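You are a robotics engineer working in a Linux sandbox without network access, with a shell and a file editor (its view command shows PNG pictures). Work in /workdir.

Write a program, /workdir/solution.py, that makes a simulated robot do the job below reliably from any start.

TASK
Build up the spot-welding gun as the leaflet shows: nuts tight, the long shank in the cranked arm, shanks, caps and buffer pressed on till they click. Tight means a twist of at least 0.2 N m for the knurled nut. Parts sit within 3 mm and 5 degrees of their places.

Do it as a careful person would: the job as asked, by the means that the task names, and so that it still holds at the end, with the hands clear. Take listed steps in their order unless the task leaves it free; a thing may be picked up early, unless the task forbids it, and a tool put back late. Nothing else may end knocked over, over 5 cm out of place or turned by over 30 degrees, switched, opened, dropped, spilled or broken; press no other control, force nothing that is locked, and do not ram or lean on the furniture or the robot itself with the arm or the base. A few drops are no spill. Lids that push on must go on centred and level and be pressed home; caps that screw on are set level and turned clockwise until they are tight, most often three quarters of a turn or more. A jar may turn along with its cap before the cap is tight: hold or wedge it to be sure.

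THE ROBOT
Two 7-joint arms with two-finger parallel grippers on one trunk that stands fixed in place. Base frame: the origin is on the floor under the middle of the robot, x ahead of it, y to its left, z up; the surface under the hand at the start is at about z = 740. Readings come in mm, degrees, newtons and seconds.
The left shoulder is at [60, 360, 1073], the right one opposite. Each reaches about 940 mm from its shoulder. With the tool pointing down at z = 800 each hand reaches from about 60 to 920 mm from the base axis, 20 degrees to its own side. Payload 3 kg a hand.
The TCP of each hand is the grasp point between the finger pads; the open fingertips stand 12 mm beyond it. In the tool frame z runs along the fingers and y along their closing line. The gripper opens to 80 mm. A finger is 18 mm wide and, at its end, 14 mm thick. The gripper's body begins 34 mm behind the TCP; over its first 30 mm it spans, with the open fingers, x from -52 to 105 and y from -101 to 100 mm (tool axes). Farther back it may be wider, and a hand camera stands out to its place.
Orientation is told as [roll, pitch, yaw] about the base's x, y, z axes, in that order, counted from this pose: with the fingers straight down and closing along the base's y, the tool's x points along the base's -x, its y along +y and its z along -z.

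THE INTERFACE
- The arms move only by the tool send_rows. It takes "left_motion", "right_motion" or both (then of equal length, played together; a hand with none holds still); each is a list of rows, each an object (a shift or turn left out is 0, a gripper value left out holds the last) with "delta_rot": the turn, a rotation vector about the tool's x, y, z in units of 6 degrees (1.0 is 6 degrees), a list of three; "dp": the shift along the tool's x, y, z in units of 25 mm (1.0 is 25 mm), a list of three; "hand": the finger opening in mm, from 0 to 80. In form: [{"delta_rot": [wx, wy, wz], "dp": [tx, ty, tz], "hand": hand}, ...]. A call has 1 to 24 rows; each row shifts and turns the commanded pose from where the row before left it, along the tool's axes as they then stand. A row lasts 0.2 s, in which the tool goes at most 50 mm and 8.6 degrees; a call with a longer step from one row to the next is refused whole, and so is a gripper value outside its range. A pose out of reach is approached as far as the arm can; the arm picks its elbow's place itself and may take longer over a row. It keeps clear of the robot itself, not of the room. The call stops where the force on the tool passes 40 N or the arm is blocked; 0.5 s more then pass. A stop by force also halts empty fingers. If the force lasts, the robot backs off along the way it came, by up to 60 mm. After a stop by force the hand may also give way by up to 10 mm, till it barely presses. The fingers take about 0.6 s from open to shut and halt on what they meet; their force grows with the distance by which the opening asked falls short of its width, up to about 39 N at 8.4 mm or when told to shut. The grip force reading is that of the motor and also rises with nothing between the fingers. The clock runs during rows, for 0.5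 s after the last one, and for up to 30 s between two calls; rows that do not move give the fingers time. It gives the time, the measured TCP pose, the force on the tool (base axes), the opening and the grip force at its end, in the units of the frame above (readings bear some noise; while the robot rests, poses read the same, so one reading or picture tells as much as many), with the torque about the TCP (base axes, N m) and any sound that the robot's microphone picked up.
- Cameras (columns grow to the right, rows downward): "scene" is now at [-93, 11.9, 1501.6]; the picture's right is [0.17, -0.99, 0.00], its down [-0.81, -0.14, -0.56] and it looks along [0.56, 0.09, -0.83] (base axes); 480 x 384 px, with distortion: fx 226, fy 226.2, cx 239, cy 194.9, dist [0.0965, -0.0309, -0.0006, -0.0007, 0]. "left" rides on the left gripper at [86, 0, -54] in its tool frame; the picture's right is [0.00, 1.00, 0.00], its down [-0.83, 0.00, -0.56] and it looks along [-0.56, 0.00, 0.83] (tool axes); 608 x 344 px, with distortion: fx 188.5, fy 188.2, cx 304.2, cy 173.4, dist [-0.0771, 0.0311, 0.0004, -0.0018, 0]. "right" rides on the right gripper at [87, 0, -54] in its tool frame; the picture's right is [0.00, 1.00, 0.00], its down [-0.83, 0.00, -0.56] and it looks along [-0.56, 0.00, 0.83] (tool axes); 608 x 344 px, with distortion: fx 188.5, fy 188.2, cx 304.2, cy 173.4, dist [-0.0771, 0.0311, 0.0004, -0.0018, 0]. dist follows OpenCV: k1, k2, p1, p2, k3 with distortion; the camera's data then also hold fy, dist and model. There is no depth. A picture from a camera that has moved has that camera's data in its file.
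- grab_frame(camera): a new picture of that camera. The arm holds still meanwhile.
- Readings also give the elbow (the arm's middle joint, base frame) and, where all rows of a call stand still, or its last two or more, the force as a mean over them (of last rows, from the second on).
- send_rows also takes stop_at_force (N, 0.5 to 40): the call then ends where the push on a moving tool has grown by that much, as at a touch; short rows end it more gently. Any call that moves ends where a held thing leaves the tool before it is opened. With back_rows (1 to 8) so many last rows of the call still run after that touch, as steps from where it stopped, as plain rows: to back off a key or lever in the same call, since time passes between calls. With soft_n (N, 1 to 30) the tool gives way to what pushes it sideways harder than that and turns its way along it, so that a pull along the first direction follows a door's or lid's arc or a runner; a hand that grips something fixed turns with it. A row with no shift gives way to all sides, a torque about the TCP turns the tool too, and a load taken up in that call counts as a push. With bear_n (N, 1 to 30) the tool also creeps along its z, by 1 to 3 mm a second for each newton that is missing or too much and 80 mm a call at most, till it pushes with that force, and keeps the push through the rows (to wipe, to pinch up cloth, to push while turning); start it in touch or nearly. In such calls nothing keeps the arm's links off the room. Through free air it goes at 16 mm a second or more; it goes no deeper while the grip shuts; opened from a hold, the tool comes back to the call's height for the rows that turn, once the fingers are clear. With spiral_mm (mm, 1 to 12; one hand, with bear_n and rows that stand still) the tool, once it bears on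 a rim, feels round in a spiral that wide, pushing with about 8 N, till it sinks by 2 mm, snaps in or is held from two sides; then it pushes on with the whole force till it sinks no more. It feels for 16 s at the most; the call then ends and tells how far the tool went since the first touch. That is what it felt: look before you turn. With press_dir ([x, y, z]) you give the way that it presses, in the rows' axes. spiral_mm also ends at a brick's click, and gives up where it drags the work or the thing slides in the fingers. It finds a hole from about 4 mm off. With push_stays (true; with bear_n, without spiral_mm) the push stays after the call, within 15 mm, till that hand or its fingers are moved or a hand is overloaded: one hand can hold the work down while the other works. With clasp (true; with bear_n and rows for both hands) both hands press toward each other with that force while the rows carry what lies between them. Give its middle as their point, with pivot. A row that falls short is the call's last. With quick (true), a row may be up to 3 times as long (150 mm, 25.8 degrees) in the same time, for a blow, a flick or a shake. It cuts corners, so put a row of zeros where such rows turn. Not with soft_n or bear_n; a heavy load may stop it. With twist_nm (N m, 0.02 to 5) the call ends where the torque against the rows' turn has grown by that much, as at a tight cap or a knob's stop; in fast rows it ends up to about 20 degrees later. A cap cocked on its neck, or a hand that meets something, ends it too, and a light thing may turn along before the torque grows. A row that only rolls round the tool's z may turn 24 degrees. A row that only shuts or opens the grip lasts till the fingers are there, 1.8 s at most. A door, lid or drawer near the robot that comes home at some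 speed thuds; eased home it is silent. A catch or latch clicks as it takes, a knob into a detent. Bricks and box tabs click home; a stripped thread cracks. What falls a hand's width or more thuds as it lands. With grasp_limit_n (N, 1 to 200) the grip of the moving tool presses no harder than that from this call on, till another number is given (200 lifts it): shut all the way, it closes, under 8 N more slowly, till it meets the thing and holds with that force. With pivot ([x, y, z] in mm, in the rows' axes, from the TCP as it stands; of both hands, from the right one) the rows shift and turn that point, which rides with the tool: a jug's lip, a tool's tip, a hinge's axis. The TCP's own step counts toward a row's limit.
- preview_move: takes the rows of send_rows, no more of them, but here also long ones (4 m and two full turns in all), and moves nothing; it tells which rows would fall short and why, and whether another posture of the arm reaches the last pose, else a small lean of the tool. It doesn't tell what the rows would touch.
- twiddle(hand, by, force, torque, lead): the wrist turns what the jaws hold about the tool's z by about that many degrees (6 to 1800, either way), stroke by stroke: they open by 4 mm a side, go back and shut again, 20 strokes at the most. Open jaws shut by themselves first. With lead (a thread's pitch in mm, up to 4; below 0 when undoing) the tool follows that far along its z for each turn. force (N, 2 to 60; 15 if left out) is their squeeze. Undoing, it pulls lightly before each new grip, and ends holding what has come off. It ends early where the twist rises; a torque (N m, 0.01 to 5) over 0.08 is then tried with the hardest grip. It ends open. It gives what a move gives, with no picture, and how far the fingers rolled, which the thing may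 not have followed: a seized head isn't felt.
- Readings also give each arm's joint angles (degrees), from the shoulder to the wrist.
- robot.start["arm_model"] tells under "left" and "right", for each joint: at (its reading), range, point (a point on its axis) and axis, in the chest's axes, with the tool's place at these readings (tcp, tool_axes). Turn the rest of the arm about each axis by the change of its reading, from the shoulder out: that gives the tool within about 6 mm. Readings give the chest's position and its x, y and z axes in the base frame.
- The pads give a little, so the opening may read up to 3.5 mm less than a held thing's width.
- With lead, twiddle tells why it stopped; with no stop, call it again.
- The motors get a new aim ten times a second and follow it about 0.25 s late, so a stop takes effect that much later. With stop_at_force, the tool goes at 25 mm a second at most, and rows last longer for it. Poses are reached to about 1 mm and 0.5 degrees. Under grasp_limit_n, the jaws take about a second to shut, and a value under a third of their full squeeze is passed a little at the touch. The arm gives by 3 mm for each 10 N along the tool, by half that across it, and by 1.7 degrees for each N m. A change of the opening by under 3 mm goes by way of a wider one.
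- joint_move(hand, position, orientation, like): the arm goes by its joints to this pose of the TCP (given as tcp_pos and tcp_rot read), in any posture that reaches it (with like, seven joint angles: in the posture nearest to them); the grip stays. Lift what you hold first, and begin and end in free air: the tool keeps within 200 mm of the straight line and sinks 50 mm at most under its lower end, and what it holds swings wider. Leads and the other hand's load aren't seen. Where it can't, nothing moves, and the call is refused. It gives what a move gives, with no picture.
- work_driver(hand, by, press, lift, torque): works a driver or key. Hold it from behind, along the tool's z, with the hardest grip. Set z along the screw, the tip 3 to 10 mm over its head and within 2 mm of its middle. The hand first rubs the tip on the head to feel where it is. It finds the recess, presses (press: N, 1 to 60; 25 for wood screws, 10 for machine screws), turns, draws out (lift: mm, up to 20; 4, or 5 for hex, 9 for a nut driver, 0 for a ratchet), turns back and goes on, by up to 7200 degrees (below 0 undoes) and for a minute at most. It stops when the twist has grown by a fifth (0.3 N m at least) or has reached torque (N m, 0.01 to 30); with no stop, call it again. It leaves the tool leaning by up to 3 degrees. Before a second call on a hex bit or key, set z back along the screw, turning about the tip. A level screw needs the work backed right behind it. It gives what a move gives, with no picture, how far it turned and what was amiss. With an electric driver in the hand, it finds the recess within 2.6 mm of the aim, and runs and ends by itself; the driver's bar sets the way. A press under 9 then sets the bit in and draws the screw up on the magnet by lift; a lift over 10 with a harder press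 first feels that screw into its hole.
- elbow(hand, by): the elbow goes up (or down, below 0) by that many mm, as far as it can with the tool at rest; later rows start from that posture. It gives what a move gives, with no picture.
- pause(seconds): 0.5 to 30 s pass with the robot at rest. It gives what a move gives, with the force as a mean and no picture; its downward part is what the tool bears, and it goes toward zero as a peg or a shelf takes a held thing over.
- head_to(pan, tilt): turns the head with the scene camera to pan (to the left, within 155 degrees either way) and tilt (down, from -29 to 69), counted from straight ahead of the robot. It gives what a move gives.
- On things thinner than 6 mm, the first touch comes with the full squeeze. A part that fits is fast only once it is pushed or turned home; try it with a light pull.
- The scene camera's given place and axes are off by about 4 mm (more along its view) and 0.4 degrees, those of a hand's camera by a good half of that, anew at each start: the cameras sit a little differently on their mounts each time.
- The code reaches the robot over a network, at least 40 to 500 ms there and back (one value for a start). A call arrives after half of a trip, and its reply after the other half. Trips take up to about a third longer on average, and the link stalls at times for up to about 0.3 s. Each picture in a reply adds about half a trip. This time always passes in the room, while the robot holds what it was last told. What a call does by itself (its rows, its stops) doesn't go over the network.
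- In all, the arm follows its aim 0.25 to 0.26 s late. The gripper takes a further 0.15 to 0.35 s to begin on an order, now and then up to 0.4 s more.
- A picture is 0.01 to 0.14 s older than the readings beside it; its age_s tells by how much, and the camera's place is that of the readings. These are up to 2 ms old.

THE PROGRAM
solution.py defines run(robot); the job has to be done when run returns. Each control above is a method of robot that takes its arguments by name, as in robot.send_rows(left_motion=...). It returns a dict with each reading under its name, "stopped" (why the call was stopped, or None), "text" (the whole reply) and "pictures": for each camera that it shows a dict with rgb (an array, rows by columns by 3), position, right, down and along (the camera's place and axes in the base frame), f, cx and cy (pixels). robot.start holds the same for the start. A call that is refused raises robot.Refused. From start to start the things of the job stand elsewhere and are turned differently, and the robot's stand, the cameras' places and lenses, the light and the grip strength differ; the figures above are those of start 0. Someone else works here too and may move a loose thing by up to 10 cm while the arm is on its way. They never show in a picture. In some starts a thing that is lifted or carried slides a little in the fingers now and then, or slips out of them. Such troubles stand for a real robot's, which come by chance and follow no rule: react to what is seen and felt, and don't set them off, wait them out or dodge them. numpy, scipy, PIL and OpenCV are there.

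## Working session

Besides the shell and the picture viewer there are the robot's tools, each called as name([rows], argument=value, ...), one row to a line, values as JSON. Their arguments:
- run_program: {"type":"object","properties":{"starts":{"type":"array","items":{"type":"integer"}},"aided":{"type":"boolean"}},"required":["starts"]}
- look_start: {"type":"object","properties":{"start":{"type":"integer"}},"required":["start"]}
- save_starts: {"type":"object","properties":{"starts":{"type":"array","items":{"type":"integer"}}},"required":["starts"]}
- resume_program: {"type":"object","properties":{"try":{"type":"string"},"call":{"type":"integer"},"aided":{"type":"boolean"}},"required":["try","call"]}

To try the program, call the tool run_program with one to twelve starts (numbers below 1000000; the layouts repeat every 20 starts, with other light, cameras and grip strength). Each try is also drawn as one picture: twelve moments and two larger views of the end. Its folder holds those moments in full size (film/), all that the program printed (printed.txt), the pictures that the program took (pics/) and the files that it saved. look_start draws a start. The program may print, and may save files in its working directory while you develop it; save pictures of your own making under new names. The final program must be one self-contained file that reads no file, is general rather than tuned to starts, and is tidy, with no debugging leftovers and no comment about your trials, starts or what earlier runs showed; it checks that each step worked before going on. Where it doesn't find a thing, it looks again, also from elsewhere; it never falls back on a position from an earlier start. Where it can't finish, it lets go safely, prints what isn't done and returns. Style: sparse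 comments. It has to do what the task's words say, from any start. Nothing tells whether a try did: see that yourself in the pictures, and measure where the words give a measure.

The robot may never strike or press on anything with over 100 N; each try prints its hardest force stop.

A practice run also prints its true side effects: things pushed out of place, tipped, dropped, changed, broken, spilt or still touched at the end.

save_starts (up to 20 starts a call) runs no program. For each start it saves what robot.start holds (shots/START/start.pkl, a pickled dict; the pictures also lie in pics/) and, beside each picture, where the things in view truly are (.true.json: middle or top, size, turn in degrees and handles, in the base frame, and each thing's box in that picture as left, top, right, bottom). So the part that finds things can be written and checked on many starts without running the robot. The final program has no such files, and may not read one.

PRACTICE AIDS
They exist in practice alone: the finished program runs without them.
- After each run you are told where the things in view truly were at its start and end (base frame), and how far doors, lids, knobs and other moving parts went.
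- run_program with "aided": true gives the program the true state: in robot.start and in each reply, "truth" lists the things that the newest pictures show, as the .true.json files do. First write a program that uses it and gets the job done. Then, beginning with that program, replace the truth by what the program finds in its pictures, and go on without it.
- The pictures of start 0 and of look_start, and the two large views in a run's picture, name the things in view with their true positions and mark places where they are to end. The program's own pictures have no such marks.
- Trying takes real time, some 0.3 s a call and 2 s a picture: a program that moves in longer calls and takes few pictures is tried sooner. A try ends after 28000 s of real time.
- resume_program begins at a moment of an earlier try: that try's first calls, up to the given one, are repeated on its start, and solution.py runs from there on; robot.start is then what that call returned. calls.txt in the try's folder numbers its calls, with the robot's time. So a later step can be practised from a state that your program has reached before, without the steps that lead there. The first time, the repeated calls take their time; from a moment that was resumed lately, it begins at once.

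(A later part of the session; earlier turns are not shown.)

View /workdir/v/a.png

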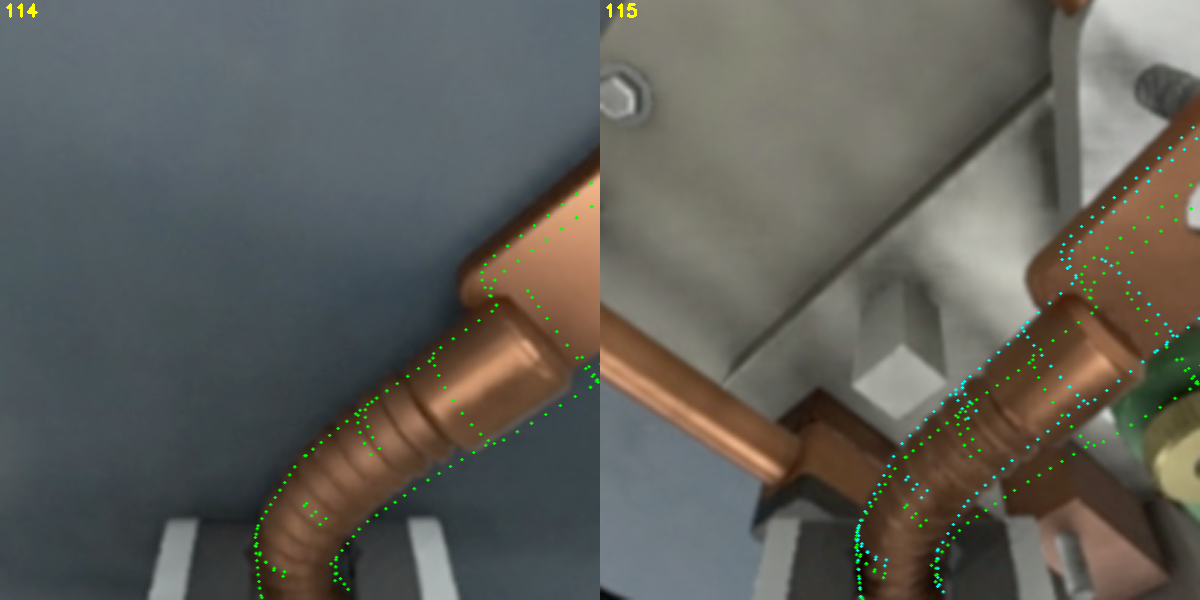

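```bash
cd /workdir; ls; wc -l src/*.py
```

```text
__pycache__
acc.py
acc2.py
ba.py
bak
build.sh
c1.py
c2.py
c3.py
cal0.pkl
com.py
dev.py
dry.py
fake.py
fix.pkl
g1.py
g2.py
g3.py
g4.py
g5.py
hook.py
lay.py
lg.py
m.py
o0
o1
pics
plot.py
pr.py
prof.out
replay.out
replay.py
runs
shots
solution.py
sp.py
src
start0
sub.py
t.py
tl.py
top.py
tr.py
up.py
v
x1.py
x2.py
x3.py
x4.py
x5.py
x6.py
xh.py
xlib.py
  239 src/a_geom.py
  112 src/b_model.py
  181 src/c_view.py
  193 src/d_arm.py
  343 src/e_plan.py
   42 src/f_move.py
  107 src/g_find.py
  212 src/h_parts.py
   48 src/k_steps.py
  145 src/m_job.py
  113 src/n_hands.py
  233 src/p_fit.py
 1968 total
```

```bash
cd /workdir; cat src/a_geom.py src/b_model.py
```

```text
"""Builds up the spot-welding gun in the order of its leaflet. Lengths in mm, angles in degrees."""
import collections
import contextlib
import functools
import itertools
import math
from types import SimpleNamespace

import cv2
import numpy as np
from scipy.spatial import ConvexHull
from scipy.spatial.transform import Rotation

X, Y, Z = np.eye(3)
BENCH_LEVEL = 740


# ---------------------------------------------------------------- poses

def shift(*p):
    T = np.eye(4)
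    T[:3, 3] = np.ravel(p)
    return T


def turn(axis, angle=1.0):
    T = np.eye(4)
    T[:3, :3] = Rotation.from_rotvec(np.radians(angle) * np.asarray(axis, float)).as_matrix()
    return T


def twist(v):
    return shift(v[:3]) @ turn(v[3:6])


def inv(T):
    out = np.eye(4)
    out[:3, :3] = T[:3, :3].T
    out[:3, 3] = -T[:3, :3].T @ T[:3, 3]
    return out


def apply(T, P):
    return np.asarray(P, float) @ T[:3, :3].T + T[:3, 3]


def rotvec(T):
    return np.degrees(Rotation.from_matrix(T[:3, :3]).as_rotvec())


def norm(v):
    return np.sqrt(np.einsum('...i,...i', v, v))


def unit(v):
    return v / np.maximum(norm(v), 1e-9)[..., None]


def sideways(v, axis):
    return v - (v @ axis) * axis


def angle_between(a, b):
    return np.degrees(np.arccos(np.clip(unit(a) @ unit(b), -1, 1)))


def heading(v):
    return np.degrees(np.arctan2(v[1], v[0]))


def wrap(a, period=360):
    return (a + period / 2) % period - period / 2


def turned_about(T, point, axis, angle=1.0):
    return shift(point) @ turn(axis, angle) @ shift(-np.asarray(point, float)) @ T


def between(A, B, t):
    T = A @ turn(rotvec(inv(A) @ B), t)
    T[:3, 3] = (1 - t) * A[:3, 3] + t * B[:3, 3]
    return T


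def level_grid(x0, x1, y0, y1, z, step):
    x, y = np.meshgrid(np.arange(x0, x1 + 1e-6, step), np.arange(y0, y1 + 1e-6, step), indexing='ij')
    return np.stack([x, y, np.full_like(x, z)], -1)


# ---------------------------------------------------------------- shapes made of convex solids

def circle(x, y, r, n=24):
    a = (np.arange(n) + 0.5) * 2 * np.pi / n
    return np.c_[x + r * np.cos(a), y + r * np.sin(a)]


def prism(outline, z0, z1):
    return np.vstack([np.c_[outline, np.full(len(outline), z)] for z in (z0, z1)])


def box(x0, x1, y0, y1, z0, z1, r=0):
    corners = itertools.product((x0 + r, x1 - r), (y0 + r, y1 - r))
    return prism(np.vstack([circle(x, y, r, 16) if r else [(x, y)] for x, y in corners]), z0, z1)


def post(x, y, r, z0, z1):
    return prism(circle(x, y, r), z0, z1)


def lathe(*profile):
    return np.vstack([np.c_[circle(0, 0, r), np.full(24, z)] for r, z in profile])


def rod(a, b, r):
    a, b = np.array(a, float), np.array(b, float)
    w = unit(b - a)
    u = unit(np.cross(w, Z))
    ring = circle(0, 0, r) @ np.array([u, np.cross(w, u)])
    return np.vstack([a + ring, b + ring])


def hole(centre, r, facing=Z):
    """The rim of a bore, as points, tangents and the normal of the face around it."""
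    u = unit(np.cross(facing, (0.3, 0.5, 0.7)))
    ring = circle(0, 0, 1, max(16, int(4 * r))) @ np.array([u, np.cross(facing, u)])
    return centre + r * ring, np.cross(facing, ring), np.tile(facing, (len(ring), 1))


def bore(x, y, r, z0, z1):
    return [hole((x, y, z1), r), hole((x, y, z0), r, -Z)]


def outline_mark(corners, spacing=2.5):
    corners = np.array(corners, float)
    P, T = [], []
    for a, b in zip(corners, np.roll(corners, -1, 0)):
        n = int(norm(b - a) / spacing)
        P.append(a + np.outer((np.arange(n) + 0.5) / n, b - a))
        T.append(np.tile(unit(b - a), (n, 1)))
    return np.vstack(P), np.vstack(T), np.tile(Z, (sum(map(len, P)), 1))


class Solid:
    """A convex hull with its face planes and points sampled along its edges."""

    def __init__(self, points, paint=None, spacing=2.0, edges=True):
        hull = ConvexHull(points)
        self.paint = paint
        self.points = hull.points[hull.vertices]
        self.centre = (self.points.min(0) + self.points.max(0)) / 2
        self.radius = norm(self.points - self.centre).max()
        self.planes = np.unique(hull.equations.round(5), axis=0)
        normals, rows = hull.equations[:, :3], []
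        for i, k in itertools.product(range(len(normals)), range(3)):
            j = hull.neighbors[i, k]
            if j > i and normals[i] @ normals[j] < 0.9999:
                a, b = hull.points[np.delete(hull.simplices[i], k)]
                n = max(1, round(norm(b - a) / spacing))
                rest = np.tile(np.r_[unit(b - a), normals[i], normals[j]], (n, 1))
                rows.append(np.c_[a + np.outer((np.arange(n) + 0.5) / n, b - a), rest])
        self.edges = np.vstack(rows)[:None if edges else 0]

    def distance(self, P):
        """Signed distance; outside near a corner it is on the short side."""
        return (self.planes[:, :3] @ np.reshape(P, (-1, 3)).T + self.planes[:, 3:]).max(0)

    def entry(self, eye, rays):
        """How far each ray from the eye goes before it enters the solid."""
        to_centre = self.centre - eye
        near = np.flatnonzero(rays @ to_centre > np.sqrt(max(to_centre @ to_centre - self.radius ** 2, 0)))
        slope = self.planes[:, :3] @ rays[near].T + 1e-12
        cut = -(self.planes[:, :3] @ eye + self.planes[:, 3] + 0.15)[:, None] / slope
        enter, leave = np.where(slope < 0, cut, 0).max(0), np.where(slope > 0, cut, np.inf).min(0)
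        out = np.full(len(rays), np.inf)
        out[near] = np.where(enter < leave, enter, np.inf)
        return out


class Shape:
    def __init__(self, solids, marks=()):
        self.solids = solids
        rows = []
        for s in solids:
            keep = np.ones(len(s.edges), bool)
            for other in solids:
                if other is not s:
                    keep &= other.distance(s.edges[:, :3]) > 0.05
            rows.append(s.edges[keep])
        rows += [np.c_[P, T, N, N] for P, T, N in marks]
        self.P, self.T, self.N1, self.N2 = np.split(np.vstack(rows), 4, axis=1)
        facets = (self.N1 * self.N2).sum(1)
        self.crease = (facets < 0.6) | (facets > 0.99995)
        self.points = np.vstack([s.points for s in solids])
        self.centre = (self.points.min(0) + self.points.max(0)) / 2
        self.radius = norm(self.points - self.centre).max()

    def distance(self, P):
        return np.min([s.distance(P) for s in self.solids], 0)

    def blocks(self, eye, P):
        rays = unit(P - eye)
        return np.min([s.entry(eye, rays) for s in self.solids], 0) < norm(P - eye)

    def visible_edges(self, eye):
        sight = eye - self.P
        front1, front2 = (np.einsum('ij,ij->i', N, sight) > 0 for N in (self.N1, self.N2))
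        index = np.flatnonzero((front1 != front2) | (self.crease & front1))
        return index[~self.blocks(eye, self.P[index])]


class Bulk:
    """Placed convex solids, stacked for quick clearance tests."""

    def __init__(self, placed):
        self.corners = [np.c_[apply(T, s.points), np.ones(len(s.points))] for s, T in placed]
        self.faces = [s.planes @ inv(T) for s, T in placed]
        self.centres = np.array([T @ (*s.centre, 1) for s, T in placed])
        self.radii = np.array([s.radius for s, _ in placed])
        self.points, self.planes = np.vstack(self.corners), np.vstack(self.faces)
        self.first_plane = np.cumsum([0] + [len(f) for f in self.faces[:-1]])

    def ball_gaps(self, other, T):
        return np.maximum.reduceat(other.centres @ (self.planes @ T).T, self.first_plane, 1) - other.radii[:, None]

    def clearance(self, other, T):
        """A lower bound on the distance to the other bulk at the pose T, up to 25."""
        back, least = inv(T), 25.0
        bounds = np.maximum(self.ball_gaps(other, T).T, other.ball_gaps(self, back))
        for k in np.argsort(bounds, None):
            i, j = divmod(k, len(other.radii))
            if bounds[i, j] >= least or least < -4:
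                break
            gap = (other.corners[j] @ (self.faces[i] @ T).T).min(0).max()
            if gap < least:
                least = min(least, max(gap, (self.corners[i] @ (other.faces[j] @ back).T).min(0).max()))
        return least

    def lowest(self, T):
        return float((self.points @ T[2]).min())


# ---------------------------------------------------------------- the things on the bench
# Gun frame: origin on the bench under the pivot post, x toward the transformer, y toward the cylinder.
# Each part goes to its place along its own -z.

STUDS = {'clamp': (-6, -100, 81), 'pivot': (0, 0, 86), 'post': (64, 0, 86), 'terminal': (38, -54, 75)}
CRANK_STUD = (-59.5, 32)
LINK = (8, 62)
FAR_LUG = (-97.7, 85.9)
PEG = (-44, 66.5)

GUN = Shape([
    Solid(box(-145.5, 169.5, -122, 87, 0, 9), 'steel'),
    Solid(box(-62, 165.5, -117, 83.2, 8, 20.5, 10), 'steel'),
    Solid(box(84, 161, -114, -36, 19, 72, 4), 'steel', edges=False),
    Solid(box(-40, 84.5, -113, -87.3, 19, 35), 'copper'),
    Solid(box(25, 84.5, -66.8, -41.3, 19, 55), 'copper'),
    Solid(box(-50, -34.2, -57.8, -40.2, 19, 55.3), 'white'),
    Solid(box(-135.9, -120.1, -109, -91.2, 8, 37.3), 'white'),
    Solid(box(-135.9, -120.1, 27, 44.8, 8, 37.3), 'white'),
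    Solid(post(*LINK, 10.7, 35, 44.3), 'steel'),
    Solid(rod((17, 62, 39), (60, 62, 39), 4), 'steel', edges=False),
    Solid(box(59, 161, 44, 80, 19, 61), 'black', edges=False),
    *[Solid(post(x, 0, 14.7, 19, 29.8), 'steel') for x in (0, 64)],
    *[Solid(post(x, 0, 6, 29, 71), 'steel') for x in (0, 64)],
    *[Solid(post(x, y, 3.8, 31, z), 'steel', edges=False) for x, y, z in STUDS.values()],
    *[Solid(post(x, -100, 3, 31, 66), 'steel', edges=False) for x in (-28, 16)],
    Solid(post(*PEG, 3, 19, 47.5), 'steel', edges=False),
    *[Solid(post(-133.5, y, 7, 8, 14), 'steel', edges=False) for y in (-61, -1)],
], [outline_mark([(100.8, -93.9, 72.8), (147, -93.9, 72.8), (147, -53.8, 72.8), (100.8, -53.8, 72.8)]),
    hole((*LINK, 44.3), 4.7)])

CRADLES = (-72, -24, 24, 72)
TRAY = Shape([
    Solid(box(-95, 95, -94, 94, 0, 8), 'white'),
    *[Solid(box(x + dx - 1.2, x + dx + 1.2, -84, -37, 7, 11), 'steel', edges=False) for x in CRADLES for dx in (-7, 7)],
    *[Solid(post(x, y, r, 7, z), 'steel', edges=False) for x, y, r, z in
      ((-67, 66, 5.5, 20), (-67, 66, 9, 15), (0, 66, 5.5, 24), (67, 66, 5, 24), (-67, 4, 3.5, 20), (67, 4, 3, 14), (0, 4, 7, 28))],
])

LEAFLET = Shape([Solid([(x, y, z) for x in (-212, 212) for y, z in ((0, 0), (162, 263), (230, 0))])])


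def bush_shape(flange, body, bore_r, height):
    return Shape([Solid(post(0, 0, flange, height - 4, height), 'copper'), Solid(post(0, 0, body, 0, height - 3), 'copper')],
                 bore(0, 0, bore_r, 0, height))


def shank_shape(body):
    return Shape([Solid(lathe((4.3, 0), (5.5, 2), (5.6, 16)), 'copper'), Solid(post(0, 0, 8, 15.3, 15.3 + body), 'copper'),
                  Solid(lathe((5.5, 15 + body), (5.4, 21 + body), (4.3, 22.7 + body)), 'copper')])


def three_holes(height):
    return [rim for x, r in ((-22, 3.8), (0, 5), (22, 3.8)) for rim in bore(x, 0, r, 0, height)]


def shunt_shape():
    path = [(-33, 0), (-55, 0), (-70, 1.5), (-82.5, 6), (-91.5, 14.5), (-96.5, 27), (-97.7, 40), (-97.7, 53)]
    solids = [box(-23, 11.7, -10.8, 10.8, 0, 4.2, 3), box(-108.5, -86.9, 62.9, 97.6, 0, 4.2, 3),
              rod((-19, 0, 7), (-33.5, 0, 7), 7.3), rod((-97.7, 67, 7), (-97.7, 52.5, 7), 7.3)]
    for a, b in zip(np.array(path), path[1:]):
        solids.append(rod((*(a - unit(b - a)), 7), (*(b + unit(b - a)), 7), 6.7))
    return Shape([Solid(s, 'copper') for s in solids], bore(0, 0, 4.8, 0, 4.2) + bore(*FAR_LUG, 4.8, 0, 4.2))


SHAPES = {
    'straight arm': Shape([Solid(box(-32.7, 32.7, -12, 12, 0, 20, 2.5), 'copper'),
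                           Solid(rod((-157, 0, 10), (-32, 0, 10), 8), 'copper'),
                           Solid(box(-178.3, -156, -12, 12, 0, 20), 'copper')],
                          three_holes(20) + [hole((-167, 12, 10), 6, Y)]),
    'clamp plate': Shape([Solid(box(-33, 33, -12, 12, 0, 10, 2.5), 'black')], three_holes(10)),
    'nut': Shape([Solid(post(0, 0, 12.6, 5, 14.6), 'brass'), Solid(post(0, 0, 8, 0, 6), 'brass')], bore(0, 0, 4.9, 0, 14.6)),
    'buffer': Shape([Solid(lathe((9, 0), (9, 17), (7, 19)), 'black')], [hole((0, 0, 0), 3.6, -Z), hole((0, 0, 19), 7)]),
    'washer': Shape([Solid(post(0, 0, 17, 0, 4.8), 'copper')], bore(0, 0, 6.8, 0, 4.8)),
    'sleeve': Shape([Solid(post(0, 0, 9.8, 0, 30), 'grey')], bore(0, 0, 6.6, 0, 30)),
    'cranked arm': Shape([Solid(prism(np.vstack([circle(0, 0, 18.7), circle(-64.8, 36, 14)]), 0, 20), 'silver'),
                          Solid(prism(np.vstack([circle(0, 0, 12.4), circle(*LINK, 12.4)]), 10, 20), 'silver'),
                          Solid(rod((-163, 36, 10), (-66, 36, 10), 8), 'copper'),
                          Solid(box(-184.6, -162, 24, 48, 0, 20), 'copper'),
                          Solid(post(*CRANK_STUD, 3.8, 19, 40), 'steel')],
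                         bore(0, 0, 9.6, 0, 20) + bore(*LINK, 6.5, 10, 20) + [hole((-173, 24, 10), 6, -Y)]),
    'large bush': bush_shape(15, 8.7, 6.4, 24),
    'small bush': bush_shape(10, 5.7, 4.5, 14),
    'pin': Shape([Solid(post(0, 0, 9, 27.5, 38), 'red'), Solid(post(0, 0, 3.9, 0, 28), 'steel')]),
    'side plate': Shape([Solid(prism(np.vstack([circle(-32, 0, 16), circle(32, 0, 16)]), 0, 9.8), 'green')],
                        bore(-32, 0, 6.5, 0, 9.8) + bore(32, 0, 6.5, 0, 9.8)),
    'shunt': shunt_shape(),
    'short shank': shank_shape(14.6),
    'long shank': shank_shape(28.6),
    'cap': Shape([Solid(lathe((8, 0), (8, 13), (7.4, 16.5), (5.8, 19.7), (3, 22.3)), 'copper')], [hole((0, 0, 0), 5.8, -Z)]),
}


def finger_solids(gap):
    solids = []
    for side in (-1, 1):
        def section(half, inner, outer, z):
            return [(x, side * (gap / 2 + y), z) for x in (-half, half) for y in (inner, outer)]
        solids.append(section(9, 0, 14, 12) + section(9, 0, 15, -5))
        solids.append(section(9, 6, 15, -4) + section(10.5, 12, 27, -30) + section(10.5, 12, 27, -35))
        solids.append(section(10.5, 0, 27, -26) + section(10.5, 0, 27, -35))
    return [Solid(np.array(s, float), edges=False) for s in solids]


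HAND_BODY = [Solid(s, edges=False) for s in (
    np.vstack([box(-19, 19, -90, 90, -35, -34), box(-24, 24, -103, 103, -55, -50), box(-32, 32, -103, 103, -130, -100)]),
    box(-54, -20, -22, 22, -92, -37),
    np.array([(x, y, z) for y in (-24, 24) for x, z in ((20, -80), (20, -110), (74, -50), (92, -42), (113, -74), (95, -100))]),
    post(0, 0, 62, -300, -125),
)]
```

```bash
cd /workdir; cat src/c_view.py src/d_arm.py
```

```text
# ---------------------------------------------------------------- pictures and model fitting

PAINTS = [None, 'bench', 'steel', 'white', 'silver', 'grey', 'black', 'copper', 'brass', 'red', 'green']


@functools.cache
def lens_rays(size, f, c, dist):
    """The direction of every second pixel, in the camera's frame."""
    uv = np.stack(np.meshgrid(np.arange(0.5, size[0], 2), np.arange(0.5, size[1], 2)), -1).reshape(-1, 1, 2)
    K = np.array([[f[0], 0, c[0]], [0, f[1], c[1]], [0, 0, 1]])
    xy = cv2.undistortPointsIter(uv, K, np.array(dist), None, None, (3, 30, 1e-6))[:, 0]
    return unit(np.c_[xy, np.ones(len(xy))])


class View:
    """A picture with its camera. `mount` corrects the camera's given pose."""

    def __init__(self, pic, mount=None, masks=()):
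        self.img = cv2.GaussianBlur(np.asarray(pic['rgb'], np.float32), (0, 0), 0.6)
        self.size = np.array(self.img.shape[1::-1])
        self.f = np.array([pic['f'], pic.get('fy', pic['f'])], float)
        self.c = np.array([pic['cx'], pic['cy']], float)
        self.dist = np.array(pic.get('dist', np.zeros(5)), float)
        u, _, v = np.linalg.svd(np.array([pic['right'], pic['down'], pic['along']], float).T)
        self.given = shift(pic['position'])
        self.given[:3, :3] = u @ v
        self.T = self.given if mount is None else self.given @ mount
        self.masks = list(masks)
        self.balance = self.depth = self.expected = None

    @property
    def eye(self):
        return self.T[:3, 3]

    def pixels(self, C):
        """Pixels of points given in the camera's frame."""
        depth = np.maximum(C[..., 2], 0.2 * norm(C))
        k1, k2, p1, p2, k3 = self.dist.tolist()
        x, y = C[..., 0] / depth, C[..., 1] / depth
        r2 = np.minimum(x * x + y * y, 4.5)
        g = 1 + r2 * (k1 + r2 * (k2 + r2 * k3)) + 2 * (p1 * y + p2 * x)
        return np.stack([(x * g + p2 * r2) * self.f[0] + self.c[0], (y * g + p1 * r2) * self.f[1] + self.c[1]], -1)

    def project(self, P):
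        return self.pixels(apply(inv(self.T), P))

    def expect(self, things):
        """Draws the known things, to tell for each pixel how far off they are and of what paint."""
        rays = lens_rays(*map(tuple, (self.size, self.f, self.c, self.dist)))
        depth = (BENCH_LEVEL - self.eye[2]) / np.minimum(rays @ self.T[2, :3], -0.01)
        paint = np.full(len(rays), PAINTS.index('bench'), np.uint8)
        for shape, T in self.masks + list(things):
            seat = inv(T) @ self.T
            to_centre = apply(inv(seat), shape.centre)
            near = np.flatnonzero(rays @ to_centre > np.sqrt(max(to_centre @ to_centre - shape.radius ** 2, 0))
                                  - 1e3 * (norm(to_centre) < shape.radius))
            turned = rays[near] @ seat[:3, :3].T
            for solid in shape.solids:
                entry = solid.entry(seat[:3, 3], turned)
                paint[near[entry < depth[near]]] = PAINTS.index(solid.paint)
                depth[near] = np.minimum(depth[near], entry)
        self.depth, self.expected = (cv2.resize(a.reshape(self.size[1] // 2, -1), self.size, interpolation=cv2.INTER_NEAREST)
                                     for a in (depth.astype(np.float32), paint))
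        return self

    def window(self, low, high):
        cut = np.s_[low[1]:high[1], low[0]:high[0]]
        return SimpleNamespace(img=self.img[cut], depth=self.depth[cut], expected=self.expected[cut], balance=self.balance)

    def sample(self, uv, img=None):
        uv = np.asarray(uv, np.float32)
        img = self.img if img is None else img
        count = uv.size // 2
        flat = np.resize(uv, (count // 1024 + 1, min(count + 1, 1024), 2))
        out = cv2.remap(img, flat, None, cv2.INTER_LINEAR, borderMode=cv2.BORDER_REPLICATE)
        return out.reshape((-1,) + img.shape[2:])[:count].reshape(uv.shape[:-1] + img.shape[2:])

    def holds(self, uv, border=3):
        inside = (uv > border) & (uv < self.size - 1 - border)
        return inside[..., 0] & inside[..., 1]

    def sees(self, P, others=(), border=3):
        """Which points lie in the picture with none of the (shape, pose) pairs in front of them."""
        uv = self.project(P)
        ok = self.holds(uv, border) & ((P - self.eye) @ self.T[:3, 2] > 10)
        if self.depth is not None:
            ok &= norm(P - self.eye) < self.sample(uv, self.depth) + 4
        for shape, T in list(others) + (self.masks if self.depth is None else []):
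            if ok.any():
                back = inv(T)
                ok[ok] = ~shape.blocks(apply(back, self.eye), apply(back, P[ok]))
        return ok

    def edge_profiles(self, P, T, reach):
        """Colour contrast across the model's edges, at half-pixel steps out to +-reach."""
        uv = self.project(P)
        along = unit(self.project(P + 0.2 * T) - uv)
        across = along[:, ::-1] * (1, -1)
        steps = np.arange(-2 * reach - 2, 2 * reach + 3) / 2
        line = uv[:, None] + steps[:, None] * across[:, None]
        colour = np.mean([self.sample(line + k * along[:, None]) for k in (-1, 0, 1)], 0)
        slope = norm(colour[:, 2:] - colour[:, :-2])
        return uv, across, steps[1:-1], slope, slope / (norm(colour.mean(1))[:, None] + 40)

    def find_edges(self, P, T, reach):
        """For each model edge point: the pixel of the likeliest picture edge, its normal and a weight."""
        uv, across, steps, slope, contrast = self.edge_profiles(P, T, reach)
        peak = (slope[:, 1:-1] >= slope[:, :-2]) & (slope[:, 1:-1] > slope[:, 2:])
        strength = contrast[:, 1:-1] / (contrast[:, 1:-1] + 0.12) * peak
        k = (strength * np.exp(-0.5 * (steps[1:-1] / reach) ** 2)).argmax(1)
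        i = np.arange(len(P))
        a, b, c = slope[i, k], slope[i, k + 1], slope[i, k + 2]
        offset = steps[k + 1] + 0.25 * np.clip((a - c) / np.minimum(a - 2 * b + c, -1e-6), -1, 1)
        return uv + offset[:, None] * across, across, np.maximum(strength[i, k] - 0.1, 0)


def seen_edges(view, shape, T, others=(), most=350):
    index = shape.visible_edges(apply(inv(T), view.eye))
    index = index[view.sees(apply(T, shape.P[index]), others)]
    return index[np.linspace(0, len(index) - 1, min(most, len(index))).astype(int)]


def align(scene, spread, reaches, others=()):
    """Fits parameters so that model edges fall on picture edges.

    scene(x) lists (view, camera pose, shape, pose); spread is the prior's width for each parameter.
    """
    x = np.zeros(len(spread))
    prior = np.diag(1 / np.asarray(spread, float) ** 2)
    for reach in reaches:
        found = []
        for view, camera, shape, T in scene(x):
            view.T = camera
            index = seen_edges(view, shape, T, others)
            edges = len(index) and view.find_edges(apply(T, shape.P[index]), shape.T[index] @ T[:3, :3].T, reach)
            found.append((index, edges))
        if sum(len(index) for index, _ in found) < 10:
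            break

        def misfit(x):
            return np.concatenate([((view.pixels(apply(inv(camera) @ T, shape.P[index])) - e[0]) * e[1]).sum(1)
                                   for (view, camera, shape, T), (index, e) in zip(scene(x), found) if e])

        weight = np.concatenate([e[2] for _, e in found if e])
        r = misfit(x)
        J = np.transpose([(misfit(x + 0.01 * d) - r) / 0.01 for d in np.eye(len(x))])
        step = np.zeros(len(x))
        for _ in range(6):
            w = weight / (1 + ((r + J @ step) / (0.3 * reach)) ** 2)
            step = -np.linalg.solve(J.T @ (J * w[:, None]) + prior, J.T @ (w * r) + prior @ x)
        x = x + step
    return x


def fit(views, shape, T, spread, reaches=(4, 3, 2, 1.5, 1.5), others=(), about=None):
    """Refines a pose. spread: the doubt in x, y, z and in the turns about them; 0 keeps one fixed."""
    spread = np.asarray(spread, float)
    free = np.flatnonzero(spread)
    frame = shift(apply(T, shape.centre)) if about is None else about
    local = inv(frame) @ T

    def posed(x):
        v = np.zeros(6)
        v[free] = x
        return frame @ twist(v) @ local

    return posed(align(lambda x: [(v, v.T, shape, posed(x)) for v in views], spread[free], reaches, others))


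def edge_score(views, shape, T, others=()):
    """The share of the model's edges that the pictures confirm, and how many were in sight."""
    hits = []
    for view in views:
        index = seen_edges(view, shape, T, others)
        if len(index):
            P = apply(T, shape.P[index])
            uv, across, weight = view.find_edges(P, shape.T[index] @ T[:3, :3].T, 2)
            hits.append(np.minimum(weight / 0.25, 1) * np.exp(-(norm(uv - view.project(P)) / 0.9) ** 2))
    return (np.concatenate(hits).mean(), sum(map(len, hits))) if hits else (0.0, 0)


# ---------------------------------------------------------------- the arms

DOWN = turn(Y, 180)
CAMERA = np.array([86.0, 0, -54])
SIGHT = np.array([-0.37, 0, 0.93])


def tool_pose(position, yaw=0, pitch=0):
    return shift(position) @ turn(Z, yaw) @ turn(Y, pitch) @ DOWN


@functools.cache
def hand_shape(gap):
    return Shape(finger_solids(gap) + HAND_BODY[:1])


@functools.cache
def hand_bulk(gap):
    return Bulk([(s, np.eye(4)) for s in (finger_solids(gap) if gap is not None else []) + HAND_BODY])


def eased(pose, step):
    """Poses along a way, slow at both ends and at most a step or 8 degrees apart."""
    probe = [pose(t) for t in np.linspace(0, 1, 9)]
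    steps = [inv(a) @ b for a, b in zip(probe, probe[1:])]
    n = int(8 * max(max(norm(s[:3, 3]) / step, norm(rotvec(s)) / 8) for s in steps)) + 1
    shares = np.cumsum([0.5] + [1] * (n - 1) + [0.5]) / n if n > 1 else [1]
    return [pose(t) for t in shares]


def straight(A, B, step):
    return eased(lambda t: between(A, B, t), step)


class Arm:
    def __init__(self, robot, name):
        self.robot, self.name = robot, name
        self.side = 1 if name == 'left' else -1
        self.shoulder = np.array(robot.start['chest position']) + (60, 360 * self.side, 0)
        self.mount, self.bias = np.eye(4), np.zeros(3)
        self.offsets = []
        self.balance = None
        self.parked = False
        self.load = None
        self.mishaps = []
        self.sounds = ''
        self.note(robot.start)
        self.aim = self.pose

    def note(self, reply):
        self.reply = reply
        self.pose = shift(reply[self.name + '_tcp_pos'] + self.bias)
        self.pose[:3, :3] = Rotation.from_euler('xyz', reply[self.name + '_tcp_rot'], degrees=True).as_matrix() @ DOWN[:3, :3]
        self.gap = reply[self.name + '_finger_gap']
        self.force = np.array(reply[self.name + '_force'])
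        self.joints = np.array(reply[self.name + '_joint angles'])
        self.sounds += str(reply.get('heard') or '')
        return reply

    def rebase(self, offset, views):
        """Shifts this arm's readings, so that both arms agree on where things are."""
        self.bias = self.bias + offset
        self.aim, self.pose = shift(offset) @ self.aim, shift(offset) @ self.pose
        for view in views:
            view.T, view.tool = shift(offset) @ view.T, shift(offset) @ view.tool
            view.masks = [(shape, view.tool) for shape, _ in view.masks]

    def call(self, control, **arguments):
        self.note(getattr(self.robot, control)(hand=self.name, **arguments))
        self.aim = self.pose
        return self.reply

    def posture(self, T):
        """With the elbow up: the wrist's distance from the shoulder, and the hand's roll."""
        ahead, side, axis = T[:3, :3].T
        flange = T[:3, 3] - 207 * axis - self.shoulder
        forearm = flange * (1, 1, 0)
        for _ in range(3):
            back = forearm @ axis * axis - forearm
            x, y, z = (flange + 88 / math.hypot(*back, 1e-6) * back).tolist()
            distance, level = math.hypot(x, y, z), math.hypot(x, y, 1e-6)
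            d = min(max(distance, 70), 719)
            dip = math.acos((d * d + 392.8 ** 2 - 326.6 ** 2) / (2 * d * 392.8)) + 0.211 - math.atan2(z, level)
            forearm = np.array([math.cos(dip) * x / level, math.cos(dip) * y / level, -math.sin(dip)])
        return distance, wrap(math.degrees(math.atan2(side @ back, ahead @ back)) + 45 * self.side) - 45 * self.side

    def strain(self, T):
        """0 for an easy pose, up to 1 at the limits of the arm; above 1 it is out of reach."""
        distance, roll = self.posture(T)
        return max(0, (distance - 620) / 82, (300 - distance) / 65, (abs(roll + 45 * self.side) - 110) / 38)

    def awkwardness(self, T):
        """A cost for a rolled wrist, and for poses like those in which something went wrong before."""
        alike = sum(norm(T[:3, 3] - M[:3, 3]) < 20 and np.trace(T[:3, :3].T @ M[:3, :3]) > 2.8 for M in self.mishaps)
        return 0.3 * (self.posture(T)[1] / 90) ** 2 + 2 * alike

    def polar(self, T):
        """Radius and heading from the shoulder, and the hand's yaw, counted so that the wrist can follow it."""
        d = T[:3, 3] - self.shoulder
        yaw = heading(T[:3, 1]) - 90
        return np.array([norm(d[:2]), heading(d), heading(d) + wrap(yaw - heading(d) + 45 * self.side) - 45 * self.side])

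    def arc(self, A, B, inward=0):
        """The tool's poses on a swing about the shoulder, as a function of the share of the way."""
        a, b = self.polar(A), self.polar(B)
        A0, B0 = turn(Z, -a[2]) @ A, turn(Z, -b[2]) @ B

        def pose(t):
            radius, bearing, yaw = a + t * (b - a) - (inward * np.sin(np.pi * t), 0, 0)
            T = turn(Z, yaw) @ between(A0, B0, t)
            T[:2, 3] = apply(turn(Z, bearing), radius * X)[:2] + self.shoulder[:2]
            return T
        return pose

    def send(self, path, gap=None, **options):
        """Plays one row for each tool pose of the path."""
        for i in range(0, len(path), 24):
            rows = []
            for T in path[i:i + 24]:
                step = inv(self.aim) @ T
                rows.append({'dp': (step[:3, 3] / 25).round(5).tolist(), 'delta_rot': (rotvec(step) / 6).round(5).tolist()})
                if gap is not None:
                    rows[-1]['hand'] = float(np.clip(gap, 0, 80))
                self.aim = T
            self.note(self.robot.send_rows(**{self.name + '_motion': rows}, **options))
            if self.reply['stopped'] or 'bear_n' in options or 'soft_n' in options:
                self.aim = self.pose
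            if self.reply['stopped']:
                return False
        return True

    def line(self, goal, step=30, gap=None, **options):
        return self.send(straight(self.aim, goal, step), gap, **options)

    def nudge(self, offset, **options):
        return self.line(shift(offset) @ self.aim, **options)

    def feel(self, offset, force=5, pace=3):
        """Goes by the offset or up to a touch, and tells how much of the way is left. A touch has to recur to count."""
        goal = shift(offset) @ self.aim
        for _ in range(4):
            before = self.pose[:3, 3]
            if self.line(goal, pace, stop_at_force=force):
                return 0
            left = (goal[:3, 3] - self.pose[:3, 3]) @ unit(np.asarray(offset, float))
            if left < 1.5 or norm(self.pose[:3, 3] - before) < 2:
                break
        return left

    def corrected(self, goal, point, offset):
        """The command, moved by the offset and turned about the tool's point toward the goal."""
        return shift(offset) @ turned_about(self.aim, apply(self.aim, point), rotvec(goal @ inv(self.pose)), 0.55)

    def settle(self, goal, within=0.4, point=(0, 0, 0), axis=Z):
        """Steps on until the readings, not only the command, put the tool's point at the goal across the axis."""
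        for _ in range(6):
            error = apply(goal, point) - apply(self.pose, point)
            if norm(error - 0.7 * (error @ axis) * axis) < within and norm(rotvec(goal @ inv(self.pose))) < 2.5 * within:
                break
            self.line(self.corrected(goal, point, 0.7 * error))

    def steer(self, goal, point, axis, force, pace=1.5):
        """Goes down the axis to the goal or a touch, in stages that follow the readings and yield to side forces."""
        rest = self.force
        for _ in range(30):
            push = sideways(self.force - rest, axis)
            goal = shift(0.1 * push * (norm(push) > 2)) @ goal
            error, before = apply(goal, point) - apply(self.pose, point), apply(self.pose, point)
            if error @ axis > -0.8 or (self.force - rest) @ axis > force + 3:
                break
            stage = 0.7 * sideways(error, axis) + max(error @ axis, -4) * axis
            free = self.line(self.corrected(goal, point, stage), pace, stop_at_force=force)
            if not free and (before - apply(self.pose, point)) @ axis < 1.2:
                break

    def grip(self, gap):
        for _ in range(3):
            if self.send([self.aim] * 2, gap) or self.gap > gap - 2 > 0:
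                break

    def look(self):
        pic = self.robot.grab_frame(camera=self.name)['pictures'][self.name]
        view = View({**pic, 'position': pic['position'] + self.bias}, self.mount)
        self.offsets.append(inv(view.given) @ self.pose)
        # The camera's place is steadier than the tool's reading, so the tool's pose is taken from it.
        offset = shift(np.median([T[:3, 3] for T in self.offsets], 0))
        offset[:3, :3] = Rotation.from_matrix([T[:3, :3] for T in self.offsets]).mean().as_matrix()
        view.tool = view.given @ offset
        view.masks = [(hand_shape(round(self.gap) + 1), view.tool)]
        view.arm, view.balance = self, self.balance
        return view
```

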